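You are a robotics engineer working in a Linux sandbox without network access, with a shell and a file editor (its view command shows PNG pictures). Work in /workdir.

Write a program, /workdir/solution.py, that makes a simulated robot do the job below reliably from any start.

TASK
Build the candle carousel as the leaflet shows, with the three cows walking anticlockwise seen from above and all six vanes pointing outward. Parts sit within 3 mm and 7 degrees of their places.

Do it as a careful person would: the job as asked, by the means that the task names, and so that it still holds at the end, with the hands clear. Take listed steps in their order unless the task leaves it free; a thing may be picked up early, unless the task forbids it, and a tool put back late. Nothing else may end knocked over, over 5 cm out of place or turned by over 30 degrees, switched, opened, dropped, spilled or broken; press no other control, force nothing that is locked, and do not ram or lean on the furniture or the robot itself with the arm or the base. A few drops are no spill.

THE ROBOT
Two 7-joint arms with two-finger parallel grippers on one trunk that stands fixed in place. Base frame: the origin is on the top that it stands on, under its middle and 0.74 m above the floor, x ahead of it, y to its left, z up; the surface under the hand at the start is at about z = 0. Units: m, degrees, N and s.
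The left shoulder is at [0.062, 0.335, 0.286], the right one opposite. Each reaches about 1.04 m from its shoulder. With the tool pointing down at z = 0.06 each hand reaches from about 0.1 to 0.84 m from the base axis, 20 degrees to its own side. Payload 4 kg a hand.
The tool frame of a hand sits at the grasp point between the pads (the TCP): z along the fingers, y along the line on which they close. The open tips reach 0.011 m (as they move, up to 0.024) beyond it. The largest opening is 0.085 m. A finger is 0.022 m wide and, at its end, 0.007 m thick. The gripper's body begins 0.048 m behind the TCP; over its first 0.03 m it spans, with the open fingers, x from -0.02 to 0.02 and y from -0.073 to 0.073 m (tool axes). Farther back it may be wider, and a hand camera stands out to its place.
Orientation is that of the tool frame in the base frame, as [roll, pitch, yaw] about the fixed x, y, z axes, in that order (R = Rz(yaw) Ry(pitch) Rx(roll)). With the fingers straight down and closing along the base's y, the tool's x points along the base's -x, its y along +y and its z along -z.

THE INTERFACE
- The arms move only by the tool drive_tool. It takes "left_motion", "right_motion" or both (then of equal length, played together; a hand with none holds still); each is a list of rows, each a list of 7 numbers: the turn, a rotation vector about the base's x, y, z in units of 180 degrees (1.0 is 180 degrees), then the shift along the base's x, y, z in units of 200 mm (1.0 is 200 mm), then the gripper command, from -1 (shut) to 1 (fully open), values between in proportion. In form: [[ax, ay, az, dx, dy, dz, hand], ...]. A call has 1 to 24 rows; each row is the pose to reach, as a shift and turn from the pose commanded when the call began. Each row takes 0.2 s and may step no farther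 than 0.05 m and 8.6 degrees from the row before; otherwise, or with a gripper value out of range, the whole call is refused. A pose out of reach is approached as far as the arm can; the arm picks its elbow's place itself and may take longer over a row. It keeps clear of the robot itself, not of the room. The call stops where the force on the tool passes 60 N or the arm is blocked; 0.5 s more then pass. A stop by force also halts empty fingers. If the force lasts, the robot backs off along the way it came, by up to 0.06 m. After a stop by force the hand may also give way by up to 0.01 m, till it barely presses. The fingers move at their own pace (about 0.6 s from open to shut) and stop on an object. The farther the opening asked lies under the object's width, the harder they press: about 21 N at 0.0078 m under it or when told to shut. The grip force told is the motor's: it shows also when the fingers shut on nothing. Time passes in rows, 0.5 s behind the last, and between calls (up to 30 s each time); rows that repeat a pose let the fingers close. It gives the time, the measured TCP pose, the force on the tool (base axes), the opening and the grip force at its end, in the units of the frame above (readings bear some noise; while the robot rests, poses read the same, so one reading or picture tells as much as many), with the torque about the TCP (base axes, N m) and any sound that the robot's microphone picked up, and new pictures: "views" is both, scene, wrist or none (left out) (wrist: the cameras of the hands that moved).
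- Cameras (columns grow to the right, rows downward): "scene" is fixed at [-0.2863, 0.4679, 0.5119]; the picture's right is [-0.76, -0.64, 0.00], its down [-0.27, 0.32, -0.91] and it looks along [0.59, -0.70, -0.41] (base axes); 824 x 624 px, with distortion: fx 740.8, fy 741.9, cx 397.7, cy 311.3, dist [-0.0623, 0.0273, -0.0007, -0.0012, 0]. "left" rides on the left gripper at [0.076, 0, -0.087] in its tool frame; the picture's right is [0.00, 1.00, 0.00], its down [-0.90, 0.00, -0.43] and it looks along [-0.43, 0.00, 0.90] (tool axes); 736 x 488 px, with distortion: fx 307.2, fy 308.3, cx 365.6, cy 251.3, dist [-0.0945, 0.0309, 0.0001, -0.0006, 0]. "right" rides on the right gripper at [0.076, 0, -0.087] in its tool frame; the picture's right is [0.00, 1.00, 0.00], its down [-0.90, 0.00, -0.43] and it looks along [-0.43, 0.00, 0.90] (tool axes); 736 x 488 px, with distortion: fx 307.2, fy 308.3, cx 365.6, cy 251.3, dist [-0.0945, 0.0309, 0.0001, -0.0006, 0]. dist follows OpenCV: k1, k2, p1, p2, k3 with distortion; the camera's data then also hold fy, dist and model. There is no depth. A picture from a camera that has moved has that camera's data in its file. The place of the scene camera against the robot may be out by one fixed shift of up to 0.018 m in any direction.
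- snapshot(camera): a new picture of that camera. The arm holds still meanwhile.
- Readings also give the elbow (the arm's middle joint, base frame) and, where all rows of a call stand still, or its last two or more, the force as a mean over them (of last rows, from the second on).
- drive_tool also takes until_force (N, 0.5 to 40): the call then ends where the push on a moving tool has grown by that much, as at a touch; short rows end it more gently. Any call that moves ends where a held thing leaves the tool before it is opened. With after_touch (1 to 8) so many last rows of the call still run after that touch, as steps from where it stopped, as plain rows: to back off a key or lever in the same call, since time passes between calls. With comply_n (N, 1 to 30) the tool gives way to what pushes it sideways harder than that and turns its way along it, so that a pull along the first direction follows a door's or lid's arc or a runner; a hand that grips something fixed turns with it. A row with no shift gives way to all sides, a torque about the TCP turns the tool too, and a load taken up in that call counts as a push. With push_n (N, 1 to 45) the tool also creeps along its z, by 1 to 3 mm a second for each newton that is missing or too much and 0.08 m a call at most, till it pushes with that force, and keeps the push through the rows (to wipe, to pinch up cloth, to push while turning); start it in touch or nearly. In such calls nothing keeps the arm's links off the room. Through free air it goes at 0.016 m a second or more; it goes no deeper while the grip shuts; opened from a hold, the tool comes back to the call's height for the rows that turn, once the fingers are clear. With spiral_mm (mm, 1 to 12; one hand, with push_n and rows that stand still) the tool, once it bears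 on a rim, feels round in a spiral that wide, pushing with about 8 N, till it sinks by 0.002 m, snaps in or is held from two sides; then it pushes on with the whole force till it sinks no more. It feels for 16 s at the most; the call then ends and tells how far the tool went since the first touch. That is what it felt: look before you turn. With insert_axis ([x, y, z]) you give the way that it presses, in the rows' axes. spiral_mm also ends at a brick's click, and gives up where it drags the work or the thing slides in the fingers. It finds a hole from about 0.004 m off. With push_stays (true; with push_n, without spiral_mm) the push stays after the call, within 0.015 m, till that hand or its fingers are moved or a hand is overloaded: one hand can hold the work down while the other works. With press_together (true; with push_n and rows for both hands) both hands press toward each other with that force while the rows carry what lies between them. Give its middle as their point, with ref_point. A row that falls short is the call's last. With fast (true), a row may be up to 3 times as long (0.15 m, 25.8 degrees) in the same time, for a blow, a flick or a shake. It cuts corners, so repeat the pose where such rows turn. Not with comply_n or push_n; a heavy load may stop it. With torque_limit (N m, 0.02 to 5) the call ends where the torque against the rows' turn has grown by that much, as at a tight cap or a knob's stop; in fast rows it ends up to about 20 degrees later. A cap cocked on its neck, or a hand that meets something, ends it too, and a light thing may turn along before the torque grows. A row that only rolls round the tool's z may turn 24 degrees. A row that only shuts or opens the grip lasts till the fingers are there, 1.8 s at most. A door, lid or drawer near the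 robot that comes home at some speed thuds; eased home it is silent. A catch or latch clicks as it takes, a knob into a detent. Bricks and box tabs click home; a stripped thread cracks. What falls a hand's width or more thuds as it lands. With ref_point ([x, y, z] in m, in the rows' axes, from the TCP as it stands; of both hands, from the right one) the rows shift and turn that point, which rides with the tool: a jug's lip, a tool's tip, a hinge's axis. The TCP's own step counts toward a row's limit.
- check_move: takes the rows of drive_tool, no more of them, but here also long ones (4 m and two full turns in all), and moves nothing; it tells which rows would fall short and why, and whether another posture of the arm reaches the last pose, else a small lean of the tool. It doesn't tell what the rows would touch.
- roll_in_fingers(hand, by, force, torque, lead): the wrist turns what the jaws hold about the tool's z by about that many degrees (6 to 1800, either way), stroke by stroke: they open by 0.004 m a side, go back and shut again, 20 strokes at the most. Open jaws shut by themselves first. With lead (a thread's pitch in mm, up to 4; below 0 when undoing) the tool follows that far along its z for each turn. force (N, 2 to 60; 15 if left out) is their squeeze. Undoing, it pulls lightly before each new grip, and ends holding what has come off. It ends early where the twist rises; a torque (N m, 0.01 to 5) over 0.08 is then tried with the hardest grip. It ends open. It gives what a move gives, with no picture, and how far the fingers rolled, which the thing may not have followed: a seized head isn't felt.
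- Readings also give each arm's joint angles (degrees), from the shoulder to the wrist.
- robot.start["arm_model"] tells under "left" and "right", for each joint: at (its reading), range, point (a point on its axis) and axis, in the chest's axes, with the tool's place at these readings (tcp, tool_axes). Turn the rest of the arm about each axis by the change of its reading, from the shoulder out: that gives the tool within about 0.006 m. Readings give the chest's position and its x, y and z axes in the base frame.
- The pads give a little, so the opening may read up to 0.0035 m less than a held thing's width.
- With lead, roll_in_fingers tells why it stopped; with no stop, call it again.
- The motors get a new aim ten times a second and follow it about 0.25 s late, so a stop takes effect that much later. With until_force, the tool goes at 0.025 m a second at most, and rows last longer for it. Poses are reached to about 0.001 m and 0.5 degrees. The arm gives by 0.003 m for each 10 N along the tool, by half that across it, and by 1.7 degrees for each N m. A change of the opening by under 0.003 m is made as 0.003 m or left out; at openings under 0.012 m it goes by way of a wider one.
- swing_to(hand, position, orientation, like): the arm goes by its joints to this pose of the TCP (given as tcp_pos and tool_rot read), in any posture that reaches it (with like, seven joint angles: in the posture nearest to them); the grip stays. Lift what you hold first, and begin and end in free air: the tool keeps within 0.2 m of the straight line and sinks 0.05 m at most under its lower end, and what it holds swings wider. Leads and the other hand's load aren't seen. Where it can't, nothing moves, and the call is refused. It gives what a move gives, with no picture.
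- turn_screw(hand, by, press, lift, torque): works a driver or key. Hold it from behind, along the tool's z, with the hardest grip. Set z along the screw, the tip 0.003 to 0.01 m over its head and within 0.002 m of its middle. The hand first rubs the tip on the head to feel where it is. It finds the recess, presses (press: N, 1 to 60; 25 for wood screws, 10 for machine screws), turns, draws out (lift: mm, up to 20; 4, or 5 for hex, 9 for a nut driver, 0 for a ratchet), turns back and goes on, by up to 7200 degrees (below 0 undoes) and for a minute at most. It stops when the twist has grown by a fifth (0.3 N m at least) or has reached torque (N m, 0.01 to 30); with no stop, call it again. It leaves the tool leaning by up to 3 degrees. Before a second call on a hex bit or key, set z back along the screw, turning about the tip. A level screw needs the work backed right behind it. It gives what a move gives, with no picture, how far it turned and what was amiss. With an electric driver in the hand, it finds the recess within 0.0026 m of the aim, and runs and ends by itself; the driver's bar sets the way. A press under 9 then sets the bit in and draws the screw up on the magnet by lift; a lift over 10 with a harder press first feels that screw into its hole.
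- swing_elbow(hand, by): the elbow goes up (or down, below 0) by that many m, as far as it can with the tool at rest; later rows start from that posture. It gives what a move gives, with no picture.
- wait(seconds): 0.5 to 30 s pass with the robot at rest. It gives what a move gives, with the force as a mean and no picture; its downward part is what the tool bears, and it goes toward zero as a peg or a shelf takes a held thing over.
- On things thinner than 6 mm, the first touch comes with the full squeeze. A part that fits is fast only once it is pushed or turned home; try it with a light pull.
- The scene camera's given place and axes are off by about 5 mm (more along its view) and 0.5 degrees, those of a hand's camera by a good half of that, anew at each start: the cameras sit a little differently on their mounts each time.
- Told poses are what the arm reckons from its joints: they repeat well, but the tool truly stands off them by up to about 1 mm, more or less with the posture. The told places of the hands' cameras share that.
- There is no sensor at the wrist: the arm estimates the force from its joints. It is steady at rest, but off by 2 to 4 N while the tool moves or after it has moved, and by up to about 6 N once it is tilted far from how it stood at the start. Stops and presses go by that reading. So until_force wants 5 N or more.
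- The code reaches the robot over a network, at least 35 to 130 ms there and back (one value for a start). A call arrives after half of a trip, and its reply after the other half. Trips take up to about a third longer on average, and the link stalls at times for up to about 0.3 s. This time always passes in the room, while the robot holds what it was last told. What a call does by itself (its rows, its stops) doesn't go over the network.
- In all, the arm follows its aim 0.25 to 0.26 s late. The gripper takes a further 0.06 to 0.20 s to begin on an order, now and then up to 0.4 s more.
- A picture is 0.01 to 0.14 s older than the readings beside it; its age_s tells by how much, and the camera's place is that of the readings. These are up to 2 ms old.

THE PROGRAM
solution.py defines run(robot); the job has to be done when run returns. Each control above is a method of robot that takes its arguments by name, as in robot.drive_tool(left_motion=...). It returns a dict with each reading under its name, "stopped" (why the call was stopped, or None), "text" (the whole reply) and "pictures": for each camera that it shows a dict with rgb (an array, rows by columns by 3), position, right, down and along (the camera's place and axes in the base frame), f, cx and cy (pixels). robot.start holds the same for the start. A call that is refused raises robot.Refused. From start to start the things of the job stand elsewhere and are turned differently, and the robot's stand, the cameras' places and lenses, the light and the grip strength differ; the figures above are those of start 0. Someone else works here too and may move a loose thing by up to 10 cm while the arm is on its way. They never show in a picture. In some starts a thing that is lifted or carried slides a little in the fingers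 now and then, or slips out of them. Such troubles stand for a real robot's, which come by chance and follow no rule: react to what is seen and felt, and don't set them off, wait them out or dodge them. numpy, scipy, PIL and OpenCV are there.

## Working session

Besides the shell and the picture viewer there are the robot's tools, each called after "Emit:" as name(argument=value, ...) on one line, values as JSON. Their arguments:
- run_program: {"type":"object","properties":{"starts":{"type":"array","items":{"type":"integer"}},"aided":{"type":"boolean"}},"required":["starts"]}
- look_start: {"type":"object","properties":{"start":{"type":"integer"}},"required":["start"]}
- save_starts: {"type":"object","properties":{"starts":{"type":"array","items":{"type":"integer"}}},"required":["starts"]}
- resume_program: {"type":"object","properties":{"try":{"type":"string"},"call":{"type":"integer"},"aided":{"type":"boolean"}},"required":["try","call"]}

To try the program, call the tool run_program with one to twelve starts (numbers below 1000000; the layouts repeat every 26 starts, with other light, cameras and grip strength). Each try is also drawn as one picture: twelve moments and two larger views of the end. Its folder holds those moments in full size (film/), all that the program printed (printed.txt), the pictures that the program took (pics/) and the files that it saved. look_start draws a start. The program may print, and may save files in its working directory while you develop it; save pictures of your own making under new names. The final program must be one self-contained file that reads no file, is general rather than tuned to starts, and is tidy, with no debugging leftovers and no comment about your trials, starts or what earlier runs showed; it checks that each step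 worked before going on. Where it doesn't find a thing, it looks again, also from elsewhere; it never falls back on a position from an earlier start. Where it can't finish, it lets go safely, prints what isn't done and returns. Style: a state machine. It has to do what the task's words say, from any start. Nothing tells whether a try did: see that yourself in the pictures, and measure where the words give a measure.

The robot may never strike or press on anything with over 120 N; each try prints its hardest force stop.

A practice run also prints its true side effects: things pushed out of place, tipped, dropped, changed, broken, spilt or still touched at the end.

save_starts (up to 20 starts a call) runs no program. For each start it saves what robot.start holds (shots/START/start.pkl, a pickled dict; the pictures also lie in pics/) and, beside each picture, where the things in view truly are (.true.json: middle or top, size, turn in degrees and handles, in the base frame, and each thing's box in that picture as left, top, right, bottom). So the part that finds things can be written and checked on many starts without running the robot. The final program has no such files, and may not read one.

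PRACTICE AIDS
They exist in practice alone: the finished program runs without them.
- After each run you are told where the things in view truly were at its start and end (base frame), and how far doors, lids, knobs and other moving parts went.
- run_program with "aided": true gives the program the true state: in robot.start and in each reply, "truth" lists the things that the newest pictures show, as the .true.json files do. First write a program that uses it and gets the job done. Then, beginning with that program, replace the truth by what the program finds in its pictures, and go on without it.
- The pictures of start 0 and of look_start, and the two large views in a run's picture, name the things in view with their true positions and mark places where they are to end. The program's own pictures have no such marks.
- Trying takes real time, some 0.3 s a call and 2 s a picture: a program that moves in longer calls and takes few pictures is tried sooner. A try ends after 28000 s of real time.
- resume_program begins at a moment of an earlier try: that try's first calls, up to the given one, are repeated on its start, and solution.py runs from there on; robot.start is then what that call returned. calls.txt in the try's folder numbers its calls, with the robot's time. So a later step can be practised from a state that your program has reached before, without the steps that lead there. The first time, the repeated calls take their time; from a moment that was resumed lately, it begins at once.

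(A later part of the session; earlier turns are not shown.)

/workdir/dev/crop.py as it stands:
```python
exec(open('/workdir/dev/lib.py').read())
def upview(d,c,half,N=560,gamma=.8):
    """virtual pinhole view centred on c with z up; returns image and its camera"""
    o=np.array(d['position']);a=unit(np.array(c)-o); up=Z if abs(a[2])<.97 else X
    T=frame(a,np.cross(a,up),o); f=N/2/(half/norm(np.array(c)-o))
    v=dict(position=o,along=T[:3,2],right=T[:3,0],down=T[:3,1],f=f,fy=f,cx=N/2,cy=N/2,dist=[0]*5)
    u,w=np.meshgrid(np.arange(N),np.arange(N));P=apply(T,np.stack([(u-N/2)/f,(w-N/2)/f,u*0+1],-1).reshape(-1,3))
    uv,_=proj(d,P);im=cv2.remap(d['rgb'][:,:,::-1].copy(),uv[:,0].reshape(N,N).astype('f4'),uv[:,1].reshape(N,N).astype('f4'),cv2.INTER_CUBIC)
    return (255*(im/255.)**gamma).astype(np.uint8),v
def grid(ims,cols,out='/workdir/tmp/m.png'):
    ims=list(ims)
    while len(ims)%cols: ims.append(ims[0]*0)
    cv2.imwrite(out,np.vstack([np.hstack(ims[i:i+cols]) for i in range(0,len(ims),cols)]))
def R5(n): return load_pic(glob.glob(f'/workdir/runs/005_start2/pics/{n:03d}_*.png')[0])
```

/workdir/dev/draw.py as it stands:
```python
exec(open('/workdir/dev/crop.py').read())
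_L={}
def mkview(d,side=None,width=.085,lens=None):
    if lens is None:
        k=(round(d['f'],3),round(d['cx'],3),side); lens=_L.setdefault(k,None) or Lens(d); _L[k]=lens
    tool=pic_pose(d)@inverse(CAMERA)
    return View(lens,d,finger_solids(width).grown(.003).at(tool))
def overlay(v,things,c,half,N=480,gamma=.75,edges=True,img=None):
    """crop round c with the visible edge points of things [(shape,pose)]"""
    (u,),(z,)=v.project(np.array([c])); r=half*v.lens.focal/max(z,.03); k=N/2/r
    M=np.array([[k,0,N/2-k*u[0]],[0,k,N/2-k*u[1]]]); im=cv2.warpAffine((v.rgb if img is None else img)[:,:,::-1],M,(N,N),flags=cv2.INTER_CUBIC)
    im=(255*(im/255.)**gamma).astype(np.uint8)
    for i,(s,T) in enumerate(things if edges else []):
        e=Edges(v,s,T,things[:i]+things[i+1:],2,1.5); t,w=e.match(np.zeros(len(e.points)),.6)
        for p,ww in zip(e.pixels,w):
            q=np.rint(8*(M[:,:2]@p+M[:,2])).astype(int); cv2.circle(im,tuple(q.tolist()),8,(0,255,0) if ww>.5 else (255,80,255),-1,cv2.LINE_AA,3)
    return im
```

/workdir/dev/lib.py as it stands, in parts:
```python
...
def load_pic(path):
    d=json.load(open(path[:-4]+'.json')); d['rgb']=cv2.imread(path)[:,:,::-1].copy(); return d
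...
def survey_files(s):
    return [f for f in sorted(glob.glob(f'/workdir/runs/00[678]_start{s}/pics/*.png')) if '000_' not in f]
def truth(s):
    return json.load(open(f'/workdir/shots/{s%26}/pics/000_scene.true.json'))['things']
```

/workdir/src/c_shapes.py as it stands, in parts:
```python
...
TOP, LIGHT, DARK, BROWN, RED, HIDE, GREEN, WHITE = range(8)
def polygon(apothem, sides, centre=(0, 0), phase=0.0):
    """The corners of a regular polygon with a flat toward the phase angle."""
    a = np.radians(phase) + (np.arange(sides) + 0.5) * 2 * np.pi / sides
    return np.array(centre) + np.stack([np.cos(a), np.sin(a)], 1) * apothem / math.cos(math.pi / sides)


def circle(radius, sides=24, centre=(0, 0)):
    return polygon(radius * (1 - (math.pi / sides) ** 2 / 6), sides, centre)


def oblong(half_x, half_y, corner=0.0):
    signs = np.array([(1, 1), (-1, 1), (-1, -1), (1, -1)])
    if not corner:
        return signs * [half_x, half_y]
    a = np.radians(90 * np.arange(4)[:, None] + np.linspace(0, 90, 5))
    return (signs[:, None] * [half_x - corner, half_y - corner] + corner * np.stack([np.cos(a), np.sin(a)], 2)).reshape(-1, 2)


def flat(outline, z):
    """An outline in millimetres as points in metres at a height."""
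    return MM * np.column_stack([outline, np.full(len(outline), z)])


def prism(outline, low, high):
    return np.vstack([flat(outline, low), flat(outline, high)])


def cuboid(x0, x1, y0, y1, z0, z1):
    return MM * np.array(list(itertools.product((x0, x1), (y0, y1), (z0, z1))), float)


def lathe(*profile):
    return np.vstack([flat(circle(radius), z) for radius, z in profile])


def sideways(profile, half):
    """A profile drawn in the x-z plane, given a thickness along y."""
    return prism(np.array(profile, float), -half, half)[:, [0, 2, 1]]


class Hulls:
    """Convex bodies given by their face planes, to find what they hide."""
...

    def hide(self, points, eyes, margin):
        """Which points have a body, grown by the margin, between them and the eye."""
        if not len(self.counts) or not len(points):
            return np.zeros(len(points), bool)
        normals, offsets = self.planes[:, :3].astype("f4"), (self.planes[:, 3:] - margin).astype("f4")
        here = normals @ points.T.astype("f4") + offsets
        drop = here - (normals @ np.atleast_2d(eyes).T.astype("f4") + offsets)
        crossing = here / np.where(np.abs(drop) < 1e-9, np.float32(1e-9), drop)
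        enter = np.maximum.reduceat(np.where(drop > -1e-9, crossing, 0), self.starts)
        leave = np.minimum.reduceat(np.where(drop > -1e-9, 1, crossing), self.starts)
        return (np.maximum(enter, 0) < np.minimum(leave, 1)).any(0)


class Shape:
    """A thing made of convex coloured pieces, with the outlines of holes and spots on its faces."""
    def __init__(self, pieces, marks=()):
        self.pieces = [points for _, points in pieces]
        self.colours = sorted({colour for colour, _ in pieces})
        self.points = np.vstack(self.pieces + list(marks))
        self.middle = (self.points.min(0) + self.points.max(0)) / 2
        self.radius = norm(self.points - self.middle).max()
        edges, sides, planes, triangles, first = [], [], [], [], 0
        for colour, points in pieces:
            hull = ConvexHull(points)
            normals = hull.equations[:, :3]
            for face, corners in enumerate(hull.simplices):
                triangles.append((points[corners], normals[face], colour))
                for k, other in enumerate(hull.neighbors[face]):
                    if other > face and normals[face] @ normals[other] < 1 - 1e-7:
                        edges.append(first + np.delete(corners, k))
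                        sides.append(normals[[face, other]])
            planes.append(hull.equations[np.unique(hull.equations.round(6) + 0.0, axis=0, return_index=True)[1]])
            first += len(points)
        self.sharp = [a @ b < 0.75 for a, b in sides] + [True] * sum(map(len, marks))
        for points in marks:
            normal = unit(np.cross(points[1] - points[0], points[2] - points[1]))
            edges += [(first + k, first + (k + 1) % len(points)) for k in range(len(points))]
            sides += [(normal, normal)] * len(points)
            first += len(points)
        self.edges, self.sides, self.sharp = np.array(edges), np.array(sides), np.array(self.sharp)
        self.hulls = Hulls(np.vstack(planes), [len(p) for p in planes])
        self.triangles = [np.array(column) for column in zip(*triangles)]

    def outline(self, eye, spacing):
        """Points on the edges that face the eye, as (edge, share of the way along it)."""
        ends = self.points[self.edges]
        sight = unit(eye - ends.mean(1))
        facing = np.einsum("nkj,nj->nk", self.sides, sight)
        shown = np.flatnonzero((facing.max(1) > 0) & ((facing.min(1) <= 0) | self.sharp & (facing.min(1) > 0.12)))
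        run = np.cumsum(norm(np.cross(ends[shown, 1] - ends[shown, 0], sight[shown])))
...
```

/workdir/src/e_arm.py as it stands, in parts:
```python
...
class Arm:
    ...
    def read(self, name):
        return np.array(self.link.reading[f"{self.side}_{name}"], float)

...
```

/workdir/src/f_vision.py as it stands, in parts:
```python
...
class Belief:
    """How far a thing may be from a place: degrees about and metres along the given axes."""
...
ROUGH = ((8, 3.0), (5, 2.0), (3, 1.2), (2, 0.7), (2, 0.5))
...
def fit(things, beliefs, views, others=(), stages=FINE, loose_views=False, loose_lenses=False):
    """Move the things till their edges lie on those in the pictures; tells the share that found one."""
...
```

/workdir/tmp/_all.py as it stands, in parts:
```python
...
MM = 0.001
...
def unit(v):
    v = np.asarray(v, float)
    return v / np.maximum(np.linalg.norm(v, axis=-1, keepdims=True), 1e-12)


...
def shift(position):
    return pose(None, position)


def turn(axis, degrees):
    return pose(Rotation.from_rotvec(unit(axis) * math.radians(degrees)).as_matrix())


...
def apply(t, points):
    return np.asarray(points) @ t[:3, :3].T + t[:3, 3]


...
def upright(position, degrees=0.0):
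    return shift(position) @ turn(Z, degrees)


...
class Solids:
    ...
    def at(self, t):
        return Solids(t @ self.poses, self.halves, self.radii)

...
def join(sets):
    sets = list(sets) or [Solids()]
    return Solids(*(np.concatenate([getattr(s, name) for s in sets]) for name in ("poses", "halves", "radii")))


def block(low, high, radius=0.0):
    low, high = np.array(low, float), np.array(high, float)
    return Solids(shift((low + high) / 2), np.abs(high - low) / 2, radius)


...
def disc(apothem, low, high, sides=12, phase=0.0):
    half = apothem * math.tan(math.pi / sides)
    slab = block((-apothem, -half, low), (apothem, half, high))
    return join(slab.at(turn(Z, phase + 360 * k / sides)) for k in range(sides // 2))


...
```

View /workdir/tmp/lay0.png

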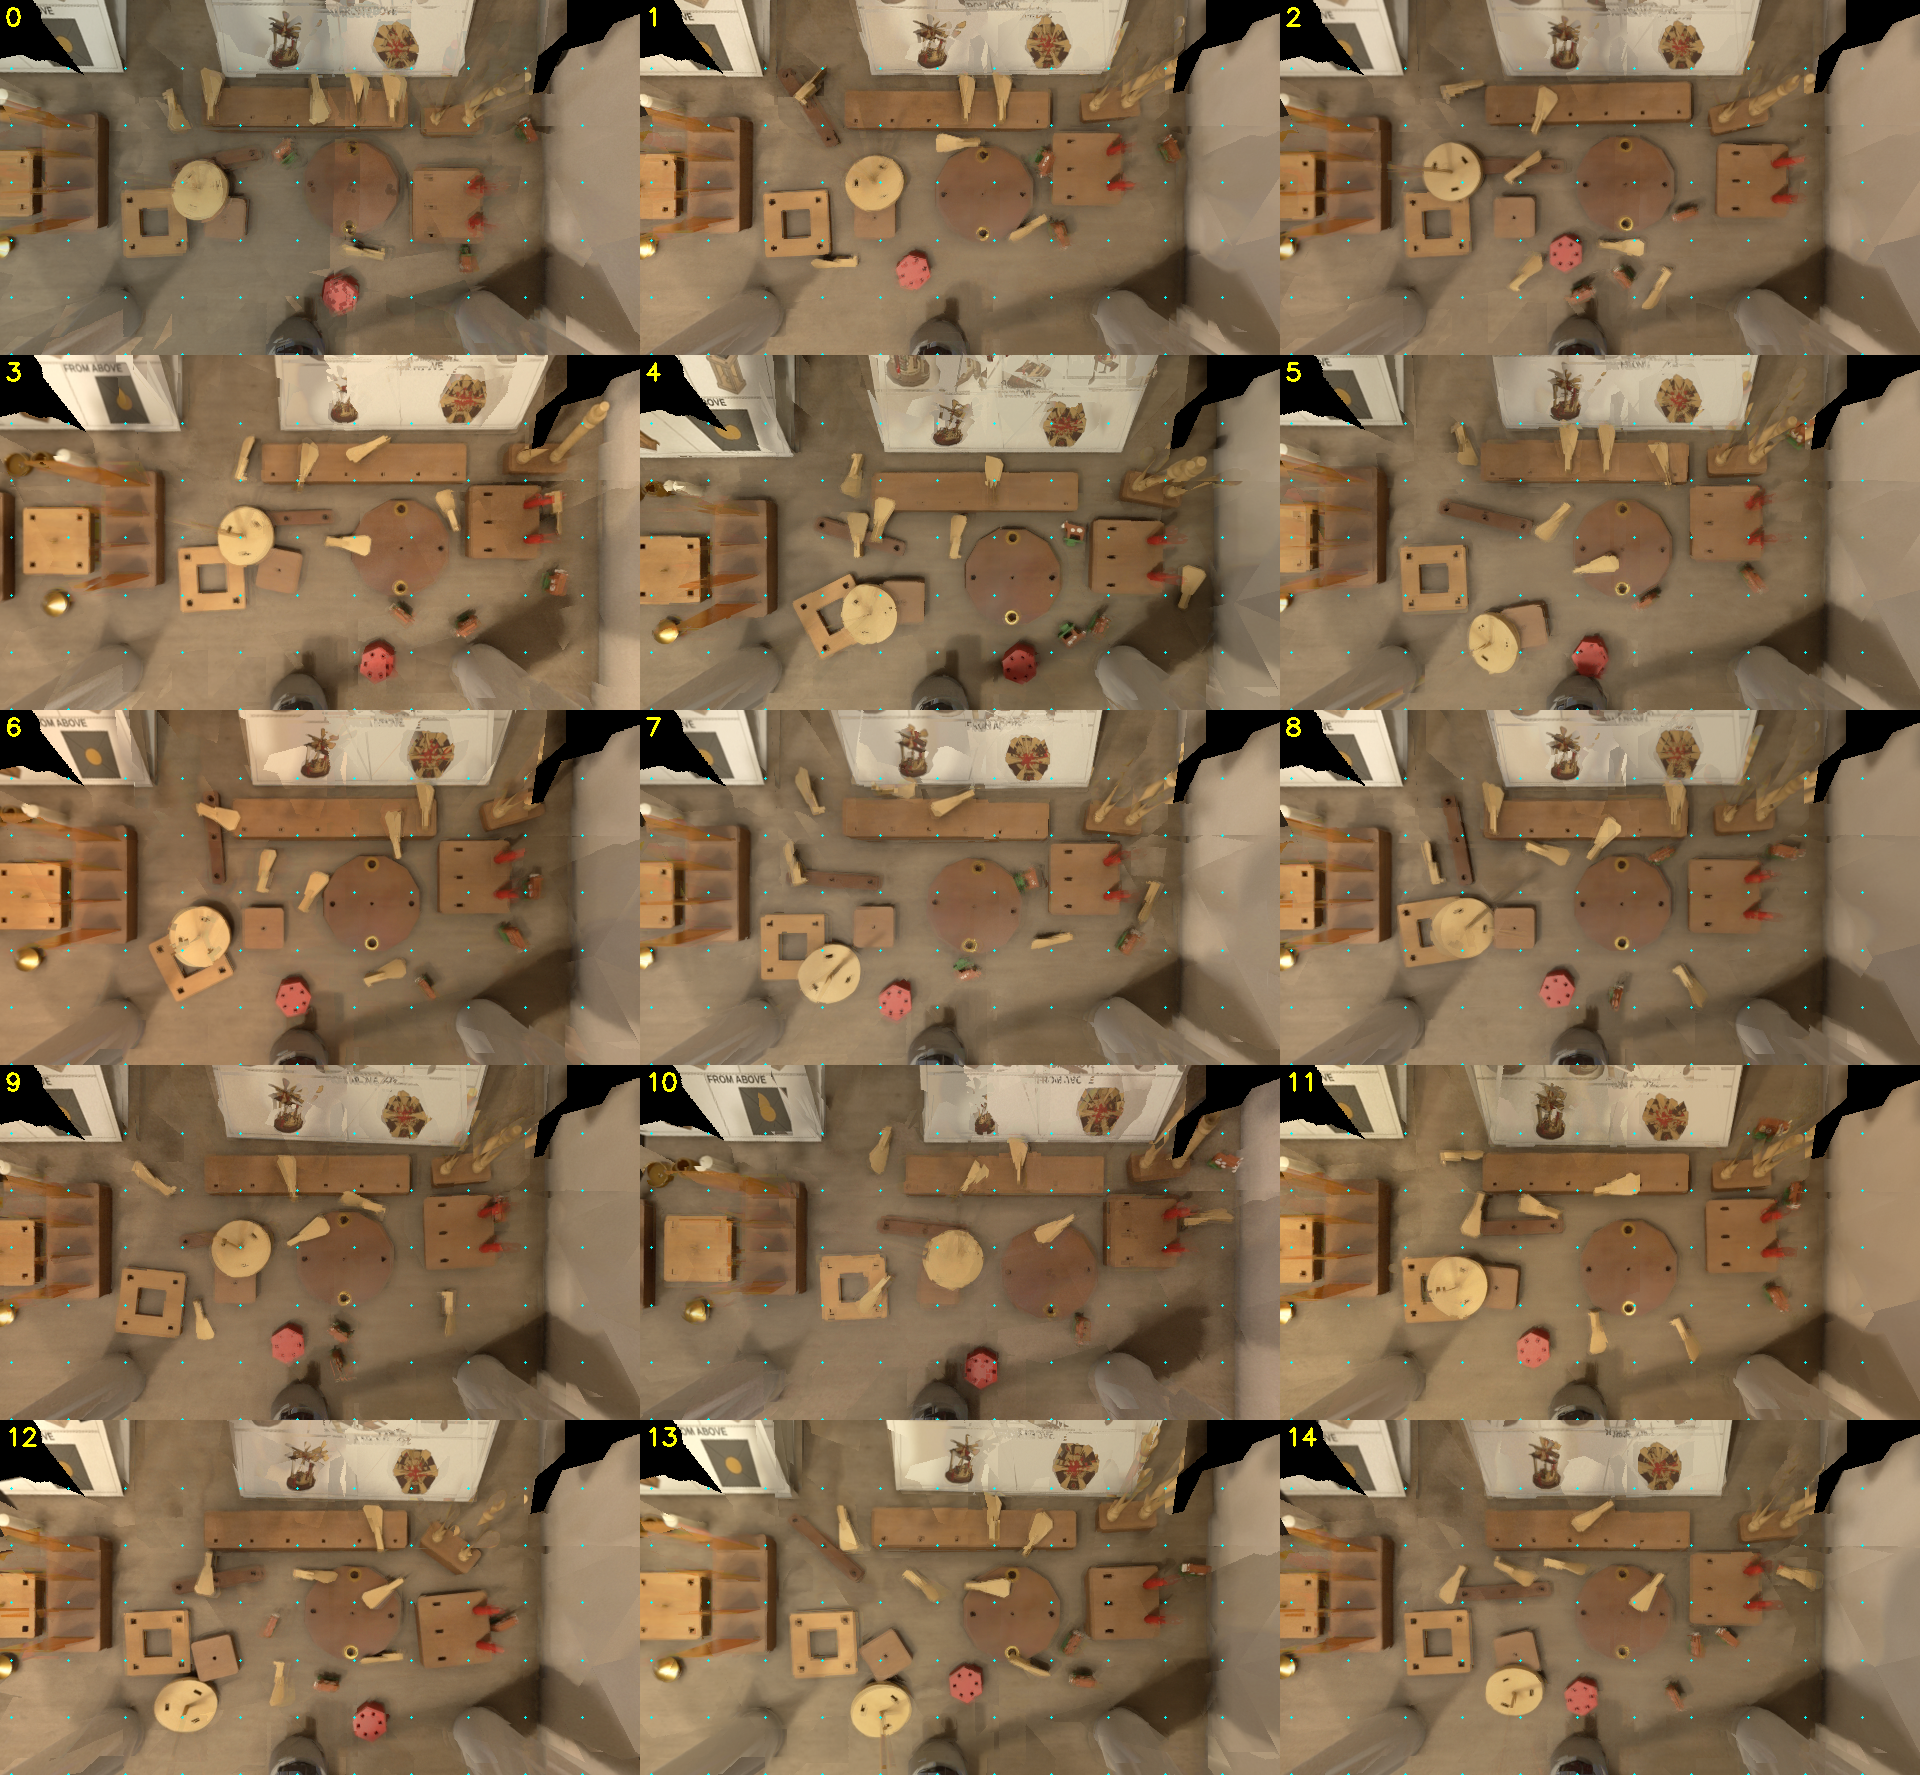

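View /workdir/tmp/lay1.png

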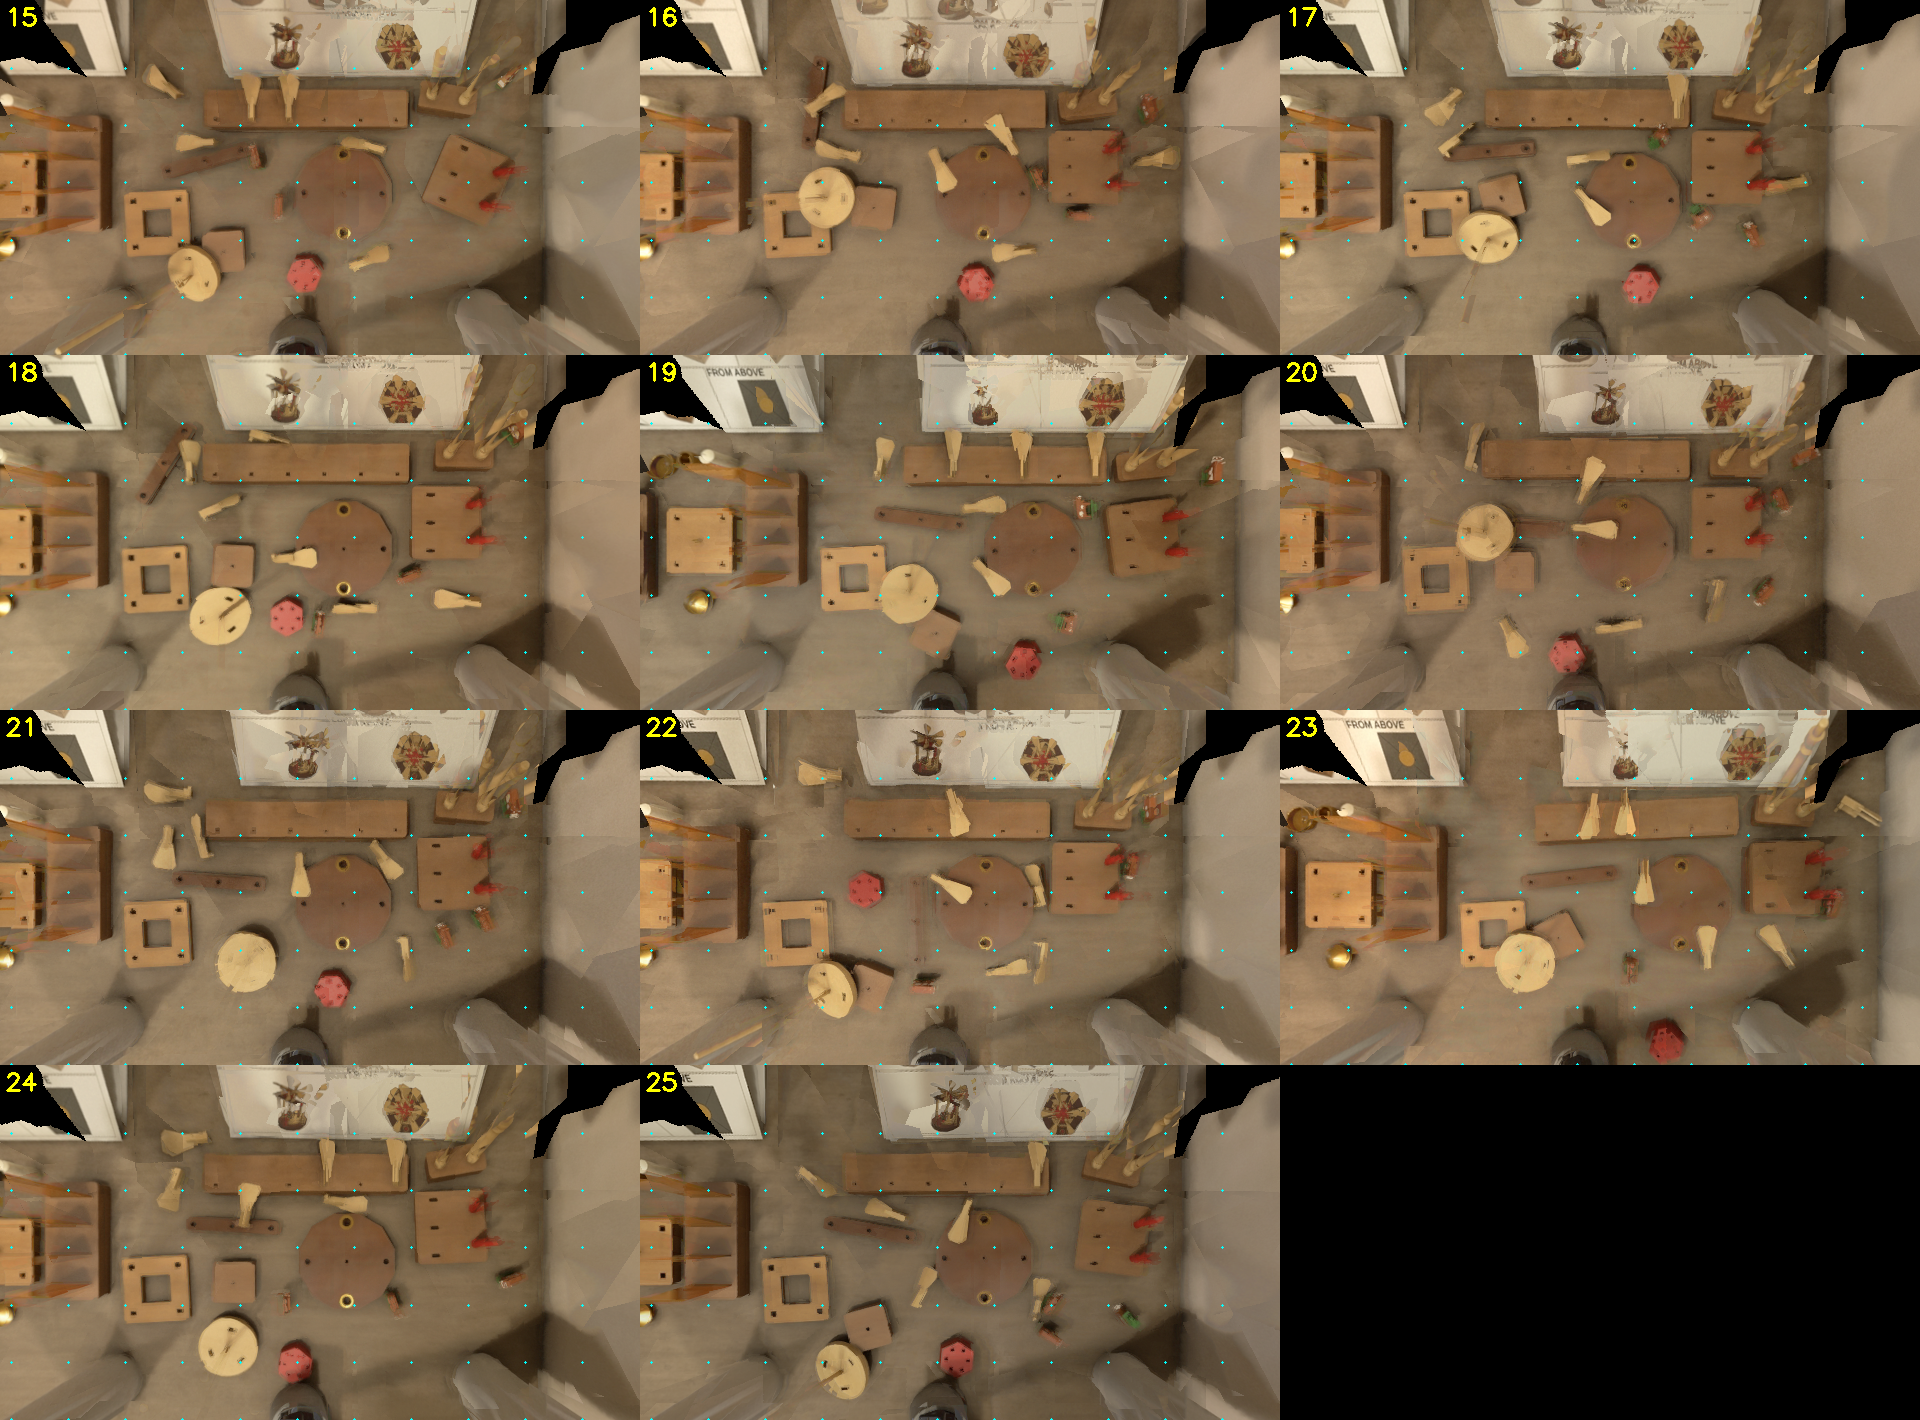

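```bash
cd /workdir; python3 - <<'E'
s=open('src/c_shapes.py').read()
s=s.replace('''        self.edges, self.sides, self.sharp = np.array(edges), np.array(sides), np.array(self.sharp)
        self.hulls = Hulls(np.vstack(planes), [len(p) for p in planes])
''','''        self.hulls = Hulls(np.vstack(planes), [len(p) for p in planes])
        edges, sides, step = np.array(edges), np.array(sides), 0.2 * MM
        middles = self.points[edges].mean(1)
        seam = np.zeros(len(edges), bool)
        for a, b in (sides.transpose(1, 0, 2), sides.transpose(1, 0, 2)[::-1]):
            onward = middles + 2 * step * unit(b - a * (a * b).sum(1, keepdims=True))
            seam |= self.hulls.hold(onward - step * a) & ~self.hulls.hold(onward + step * a) & ((a * b).sum(1) < 0.5)
        self.edges, self.sides, self.sharp = edges[~seam], sides[~seam], np.array(self.sharp)[~seam]
''')
s=s.replace('''    def hide(self, points, eyes, margin):''','''    def hold(self, points):
        return (np.maximum.reduceat(self.planes[:, :3] @ points.T + self.planes[:, 3:], self.starts) < 0).any(0)

    def hide(self, points, eyes, margin):''')
s=s.replace("        self.pieces = [points for _, points in pieces]\n        self.colours = sorted({colour for colour, _ in pieces})\n","        self.colours, self.pieces = (list(column) for column in zip(*pieces))\n")
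open('src/c_shapes.py','w').write(s)
E
cat > src/d_parts.py <<'E'


# ------------------------------------------------------------------ the parts of the kit and the things round it

class Kind:
    """What a part looks like and what room it takes, in its own frame, which has z up when it is built in."""

    def __init__(self, name, pieces, marks=(), solids=None, symmetry=1):
        self.name, self.shape, self.symmetry = name, Shape(pieces, marks), symmetry
        self.solids = solids or join(block(points.min(0), points.max(0)) for _, points in pieces)


class Thing:
    def __init__(self, kind, place):
        self.kind, self.shape, self.place = kind, kind.shape, place

    @property
    def middle(self):
        return apply(self.place, self.shape.middle)

    def solids(self):
        return self.kind.solids.at(self.place)


def spot(x, z, length, height, y):
    ring = circle(1, 14)[::-1 if y > 0 else 1] * [length, height] + [x, z]
    return flat(ring, y)[:, [0, 2, 1]]


def hole(half, sides, x, y, z, phase=0):
    return flat(polygon(half, sides, (x, y), phase), z)


def column(radius, low, high):
    return disc(radius * MM, low * MM, high * MM, 8)


BASE_TOP, SOCKET_RADIUS = 18, 69
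BASE = Kind("base", [(DARK, prism(polygon(83, 12), 0, BASE_TOP))],
            [hole(3.25, 8, 0, 0, BASE_TOP)]
            + [mark for r in (SOCKET_RADIUS, -SOCKET_RADIUS) for mark in (
                hole(5.15, 8, r, 0, BASE_TOP), hole(7.5, 8, 0, r, BASE_TOP), flat(circle(12.5, 24, (0, r)), BASE_TOP + 0.3))],
            disc(83 * MM, 0, BASE_TOP * MM), 2)

PLATTER_TOP, SPINDLE_TOP, SLOT_RADIUS = 9.5, 142, 31
PLATTER = Kind("platter", [(LIGHT, prism(circle(49.85, 48), 0, PLATTER_TOP)),
                           (LIGHT, lathe((4, PLATTER_TOP), (4, SPINDLE_TOP - 0.7), (3.3, SPINDLE_TOP)))],
               [apply(turn(Z, a), flat(oblong(3.3, 7.3) + [SLOT_RADIUS, 0], PLATTER_TOP)) for a in (0, 120, 240)],
               disc(49.5 * MM, 0, PLATTER_TOP * MM) + column(4, -16, SPINDLE_TOP), 3)

COW = Kind("cow", [(HIDE, sideways([(-18.7, 12.3), (10.4, 12.3), (10.4, 28), (-16.7, 28), (-18.7, 26)], 5.75)),
                   (HIDE, sideways([(10.4, 18), (17.7, 19.5), (19.8, 27.3), (16.5, 30.2), (10.4, 28)], 5.75)),
                   (WHITE, sideways([(19.8, 27.3), (23.4, 22.7), (21.2, 18.3), (17.7, 19.5)], 6)),
                   (HIDE, sideways([(-18.3, 2.8), (-14.8, 2.8), (-13.8, 12.3), (-18.7, 12.3)], 5.75)),
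                   (HIDE, sideways([(5.6, 2.8), (9.2, 2.8), (10.4, 12.3), (4.6, 12.3)], 5.75)),
                   (GREEN, cuboid(-20.8, 14.2, -6.9, 6.9, 0, 2.8)), (GREEN, cuboid(-7, 7, -3, 3, -9, 0))],
           [mark for y in (6, -6) for mark in (spot(-9.7, 20.8, 5.2, 3.9, y), spot(2.3, 18.5, 3.8, 3.4, y))])

PILLAR_SHOULDER = 115
PILLAR = Kind("pillar", [(LIGHT, lathe(*profile)) for profile in (
    ((9, 0), (9, 7), (6.5, 10)), ((6.5, 12), (8.45, 16), (6.5, 20)), ((7, 10), (7, 105)), ((6.5, 95), (8.45, 99), (6.5, 103)),
    ((6.5, 104.5), (9, 107), (9, PILLAR_SHOULDER)), ((4.9, PILLAR_SHOULDER), (4.9, 125), (3.9, 126)))],
    solids=column(4.9, -11, 126) + column(9, 0, PILLAR_SHOULDER), symmetry=0)

CANDLE = Kind("candle", [(RED, lathe((7, 0), (7, 49.5), (6.4, 52), (4.8, 54), (2, 54.6)))], solids=column(7, -12, 56), symmetry=0)

CROSSBAR = Kind("crossbar", [(DARK, prism(oblong(82, 12, 5.3), 0, 12))],
                [hole(4.95, 8, 0, 0, 12), hole(5.6, 8, SOCKET_RADIUS, 0, 12), hole(5.6, 8, -SOCKET_RADIUS, 0, 12)], symmetry=2)

HUB_TOP, VANE_RADIUS = 25, 19
HUB = Kind("hub", [(RED, prism(polygon(27, 6), 0, HUB_TOP))],
           [apply(turn(Z, a), hole(3.2, 4, VANE_RADIUS, 0, HUB_TOP)) for a in range(0, 360, 60)], disc(27 * MM, 0, HUB_TOP * MM, 6), 6)

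BLADE = shift((0, 0, 10.2 * MM)) @ turn(X, 28)
VANE = Kind("vane", [(LIGHT, cuboid(-4.9, 33.5, -4.8, 4.8, 0, 12.4)), (LIGHT, cuboid(-3, 3, -3, 3, -8.6, 0)),
                     (LIGHT, apply(BLADE, prism(np.array([(22, 8), (63.9, 18), (71.8, 12), (71.8, -12), (63.9, -18), (22, -8)]), -0.95, 0.95)))],
            solids=join([block((-0.0049, -0.0048, 0), (0.0335, 0.0048, 0.0124)), block((-0.003, -0.003, -0.0086), (0.003, 0.003, 0))]
                        + [block((x0 * MM, -w * MM, -MM), (x1 * MM, w * MM, MM)).at(BLADE)
                           for x0, x1, w in ((22, 71.8, 9.5), (32, 71.8, 12), (43, 69, 15), (54, 66, 17.5))]))

TRAY_TOP = 23.7
RACK = Kind("vane rack", [(BROWN, prism(oblong(32, 178, 6.5), 0, TRAY_TOP))], symmetry=2)
CANDLE_TRAY = Kind("candle tray", [(BROWN, prism(oblong(62.6, 60, 6.5), 0, TRAY_TOP))], symmetry=2)
PILLAR_TRAY = Kind("pillar tray", [(BROWN, prism(oblong(50, 23, 6.5), 0, TRAY_TOP))], symmetry=2)
STAND = Kind("platter stand", [(BROWN, prism(oblong(35, 35, 6.5), 0, TRAY_TOP))], [hole(3.25, 8, 0, 0, TRAY_TOP)], symmetry=4)
FRAME = Kind("lantern frame", [(BROWN, apply(turn(Z, a), cuboid(24, 56.5, -56.5, 24, 0, 11.8))) for a in range(0, 360, 90)], symmetry=4)
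E
mv src/d_kinematics.py src/g_kinematics.py; mv src/e_arm.py src/h_arm.py; mv src/f_vision.py src/e_vision.py
cat > dev/label.py <<'E'
exec(open('/workdir/dev/draw.py').read())
LONG=((16,7),(12,5),(8,4),(6,3),(4,2),(3,1.2),(2,.7),(2,.5),(2,.5))
def sviews(s):
    _L.clear();return [mkview(load_pic(f),f.split('_')[-1][:-4]) for f in survey_files(s)]
def truth_things(s):
    o=[]
    for t in truth(s):
        n=t['name'].split()[-1];c=np.array(t['centre']);y=t['yaw']
        if n=='base':o.append(Thing(BASE,upright((*c[:2],0),y)))
        if n=='hub':o.append(Thing(HUB,upright((*c[:2],0),y)))
        if n=='crossbar' and t['tilt']<2:o.append(Thing(CROSSBAR,upright((*c[:2],0),y)))
        if n=='pillar':o.append(Thing(PILLAR,upright((*c[:2],.024),y)))
        if n=='candle':o.append(Thing(CANDLE,upright((*c[:2],.024),y)))
        if n=='cow' and t['tilt']<2:o.append(Thing(COW,upright(c,y)@shift(-COW.shape.middle)))
        if n=='vane' and t['tilt']<2:o.append(Thing(VANE,upright(c,y)@shift(-VANE.shape.middle)))
        if n=='vane' and t['tilt']==75:o.append(Thing(VANE,upright(c,y)@turn(Y,-5.2)@turn(X,-75)@shift(-VANE.shape.middle)))
    return o
E
cat > tmp/a.py <<'E'
exec(open('/workdir/dev/label.py').read())
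out={}
for s in range(26):
    vs=sviews(s);th=truth_things(s);cal=[t for t in th if t.kind in(BASE,HUB)]
    B=[Belief(t.place,(.05,.05,3 if t.kind is BASE else 40),(.001,.001,.0001)) for t in cal]
    fit(cal,B,vs,stages=LONG[:5],loose_lenses=True)
    sc=[round(fit([t],[Belief(t.place,1.5,.0015)],vs,others=th,stages=ROUGH[1:])[0],2) for t in th]
    good=[t for t,q in zip(th,sc) if q>.5 and t.kind in(BASE,HUB,VANE,PILLAR)]
    fit(good,[Belief(t.place,(.05,.05,3),(.001,.001,.0001)) if t.kind in(BASE,HUB) else Belief(t.place,2,.002) for t in good],vs,th,loose_lenses=True,loose_views=True)
    sc=[round(float(fit([t],[Belief(t.place,1.5,.0015)],vs,others=th,stages=ROUGH[1:])[0]),2) for t in th]
    L=list(_L.values());print(s,' '.join(f'{t.kind.name[:3]}{q}' for t,q in zip(th,sc)),[(l.offset[:3,3]*1000).round(1).tolist() for l in L])
    out[s]=dict(lens={k[2]:l.offset for k,l in _L.items()},things=[(t.kind.name,t.place,q) for t,q in zip(th,sc)])
pickle.dump(out,open('/workdir/tmp/boot.pkl','wb'))
E
export OPENBLAS_NUM_THREADS=1; time python3 tmp/a.py
```

```text
0 bas0.92 cow0.78 pil0.79 can0.88 pil0.79 can0.69 cro0.72 hub0.9 van0.86 van0.88 van0.89 van0.77 van0.84 [[2.1, -3.4, -2.4], [3.3, 2.4, 6.4]]
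1 bas0.9 cow0.76 cow0.72 pil0.8 can0.73 pil0.79 can0.73 cro0.9 hub0.9 van0.76 van0.81 van0.84 [[-1.3, -1.5, -0.8], [2.2, -1.5, -0.4]]
2 bas0.89 cow0.75 cow0.66 cow0.71 pil0.78 can0.72 pil0.79 can0.63 cro0.63 hub0.9 van0.83 van0.82 van0.75 van0.76 [[1.9, -0.1, -4.1], [0.6, -2.3, -0.3]]
3 bas0.84 cow0.76 cow0.75 cow0.72 pil0.78 can0.83 pil0.84 can0.76 cro0.66 hub0.88 van0.83 van0.75 van0.76 van0.77 [[0.9, 0.2, 3.9], [1.5, -0.0, 1.6]]
4 bas0.91 cow0.75 pil0.85 can0.82 pil0.82 can0.75 cro0.84 hub0.9 van0.9 van0.91 van0.85 van0.87 [[0.8, 0.8, 6.1], [0.4, 0.0, 4.4]]
5 bas0.91 cow0.71 cow0.71 cow0.7 pil0.8 can0.71 pil0.74 can0.7 cro0.91 hub0.89 van0.82 van0.84 van0.81 van0.77 van0.82 [[-2.1, -5.2, 3.5], [1.5, -0.8, 5.8]]
6 bas0.89 cow0.73 cow0.71 cow0.71 pil0.77 can0.71 pil0.7 can0.64 cro0.82 hub0.91 van0.87 [[0.0, -1.3, 1.6], [-1.4, -0.4, 2.3]]
7 bas0.91 cow0.76 pil0.79 can0.73 pil0.79 can0.74 cro0.83 hub0.84 van0.78 van0.8 van0.79 [[1.3, -2.6, -1.6], [0.0, 2.0, -5.7]]
8 bas0.89 cow0.68 cow0.65 cow0.64 pil0.73 can0.76 pil0.69 can0.65 cro0.92 hub0.87 van0.84 van0.76 van0.79 [[-1.1, 0.3, -2.3], [-0.6, -0.3, 6.5]]
9 bas0.86 cow0.75 cow0.79 cow0.67 pil0.81 can0.69 pil0.78 can0.66 cro0.57 hub0.89 van0.84 van0.86 van0.85 [[-1.7, -0.9, 1.4], [1.5, -0.5, -2.0]]
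10 bas0.91 cow0.76 cow0.74 cow0.32 pil0.82 can0.81 pil0.8 can0.72 cro0.79 hub0.9 van0.9 van0.87 van0.87 van0.81 van0.87 [[5.1, 3.6, 6.4], [-1.6, 4.3, 2.4]]
11 bas0.89 cow0.73 cow0.7 cow0.73 pil0.79 can0.7 pil0.79 can0.65 cro0.81 hub0.88 van0.79 van0.9 [[-0.1, -4.0, -0.8], [0.8, -0.3, 0.5]]
12 bas0.86 cow0.72 cow0.65 cow0.75 pil0.76 can0.84 pil0.78 can0.69 cro0.8 hub0.89 van0.81 van0.85 [[0.2, 3.0, -3.8], [-2.4, 1.5, -3.5]]
13 bas0.88 cow0.76 cow0.74 cow0.76 pil0.82 can0.78 pil0.82 can0.7 cro0.87 hub0.9 van0.88 van0.87 van0.81 van0.85 [[0.7, -2.4, 0.8], [-1.1, 1.2, -2.6]]
14 bas0.87 cow0.7 cow0.73 cow0.74 pil0.8 can0.7 pil0.76 can0.72 cro0.86 hub0.86 van0.83 van0.8 [[1.3, 1.3, -4.2], [2.8, 2.7, -1.7]]
15 bas0.88 cow0.71 cow0.75 cow0.7 pil0.81 can0.83 pil0.79 can0.69 cro0.88 hub0.88 van0.79 van0.78 van0.87 [[3.6, 0.7, -4.9], [-0.4, 2.0, 2.2]]
16 bas0.84 cow0.6 cow0.67 cow0.67 pil0.79 can0.66 pil0.76 can0.68 cro0.76 hub0.88 van0.79 [[-1.6, 1.5, 2.2], [-3.6, 1.7, 0.4]]
17 bas0.86 cow0.71 pil0.78 can0.69 pil0.76 can0.64 cro0.88 hub0.9 van0.91 van0.85 van0.83 van0.78 [[-0.5, 1.3, -0.5], [2.6, -0.7, 2.2]]
18 bas0.86 cow0.71 cow0.74 cow0.72 pil0.81 can0.75 pil0.85 can0.71 cro0.86 hub0.9 van0.81 van0.77 [[-0.3, -1.1, 1.7], [-0.5, -1.4, 0.6]]
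19 bas0.87 cow0.73 pil0.85 can0.82 pil0.8 can0.71 cro0.93 hub0.91 van0.78 van0.82 [[0.0, 2.4, 0.9], [1.7, 0.7, -2.9]]
20 bas0.89 cow0.74 cow0.72 cow0.68 pil0.8 can0.68 pil0.77 can0.67 cro0.59 hub0.89 van0.76 van0.72 van0.9 [[0.8, -3.1, -6.3], [0.6, -1.1, -2.7]]
21 bas0.86 cow0.76 cow0.77 cow0.75 pil0.82 can0.71 pil0.82 can0.68 cro0.91 hub0.91 van0.83 van0.88 van0.85 [[0.6, 3.3, 1.0], [3.1, 0.1, 1.5]]
22 bas0.92 cow0.79 cow0.76 cow0.73 pil0.79 can0.72 pil0.79 can0.71 cro0.91 hub0.91 van0.88 van0.88 van0.89 [[1.8, 1.4, 1.8], [-1.4, -0.9, -7.7]]
23 bas0.85 cow0.69 cow0.45 cow0.73 pil0.8 can0.81 pil0.77 can0.78 cro0.92 hub0.88 van0.87 van0.84 van0.85 van0.73 [[1.0, 2.2, 2.6], [4.6, -1.9, 2.9]]
24 bas0.89 cow0.72 cow0.7 cow0.72 pil0.82 can0.67 pil0.8 can0.67 cro0.89 van0.89 van0.74 van0.85 van0.81 [[-1.2, 0.4, 2.5], [-0.2, -1.0, 1.2]]
25 bas0.91 cow0.78 cow0.76 pil0.82 can0.74 pil0.78 can0.64 cro0.93 hub0.91 van0.86 van0.87 van0.86 [[0.6, -3.4, 1.3], [1.9, 0.3, -9.3]]
real	0m50.264s
user	0m51.392s
sys	0m0.192s
```

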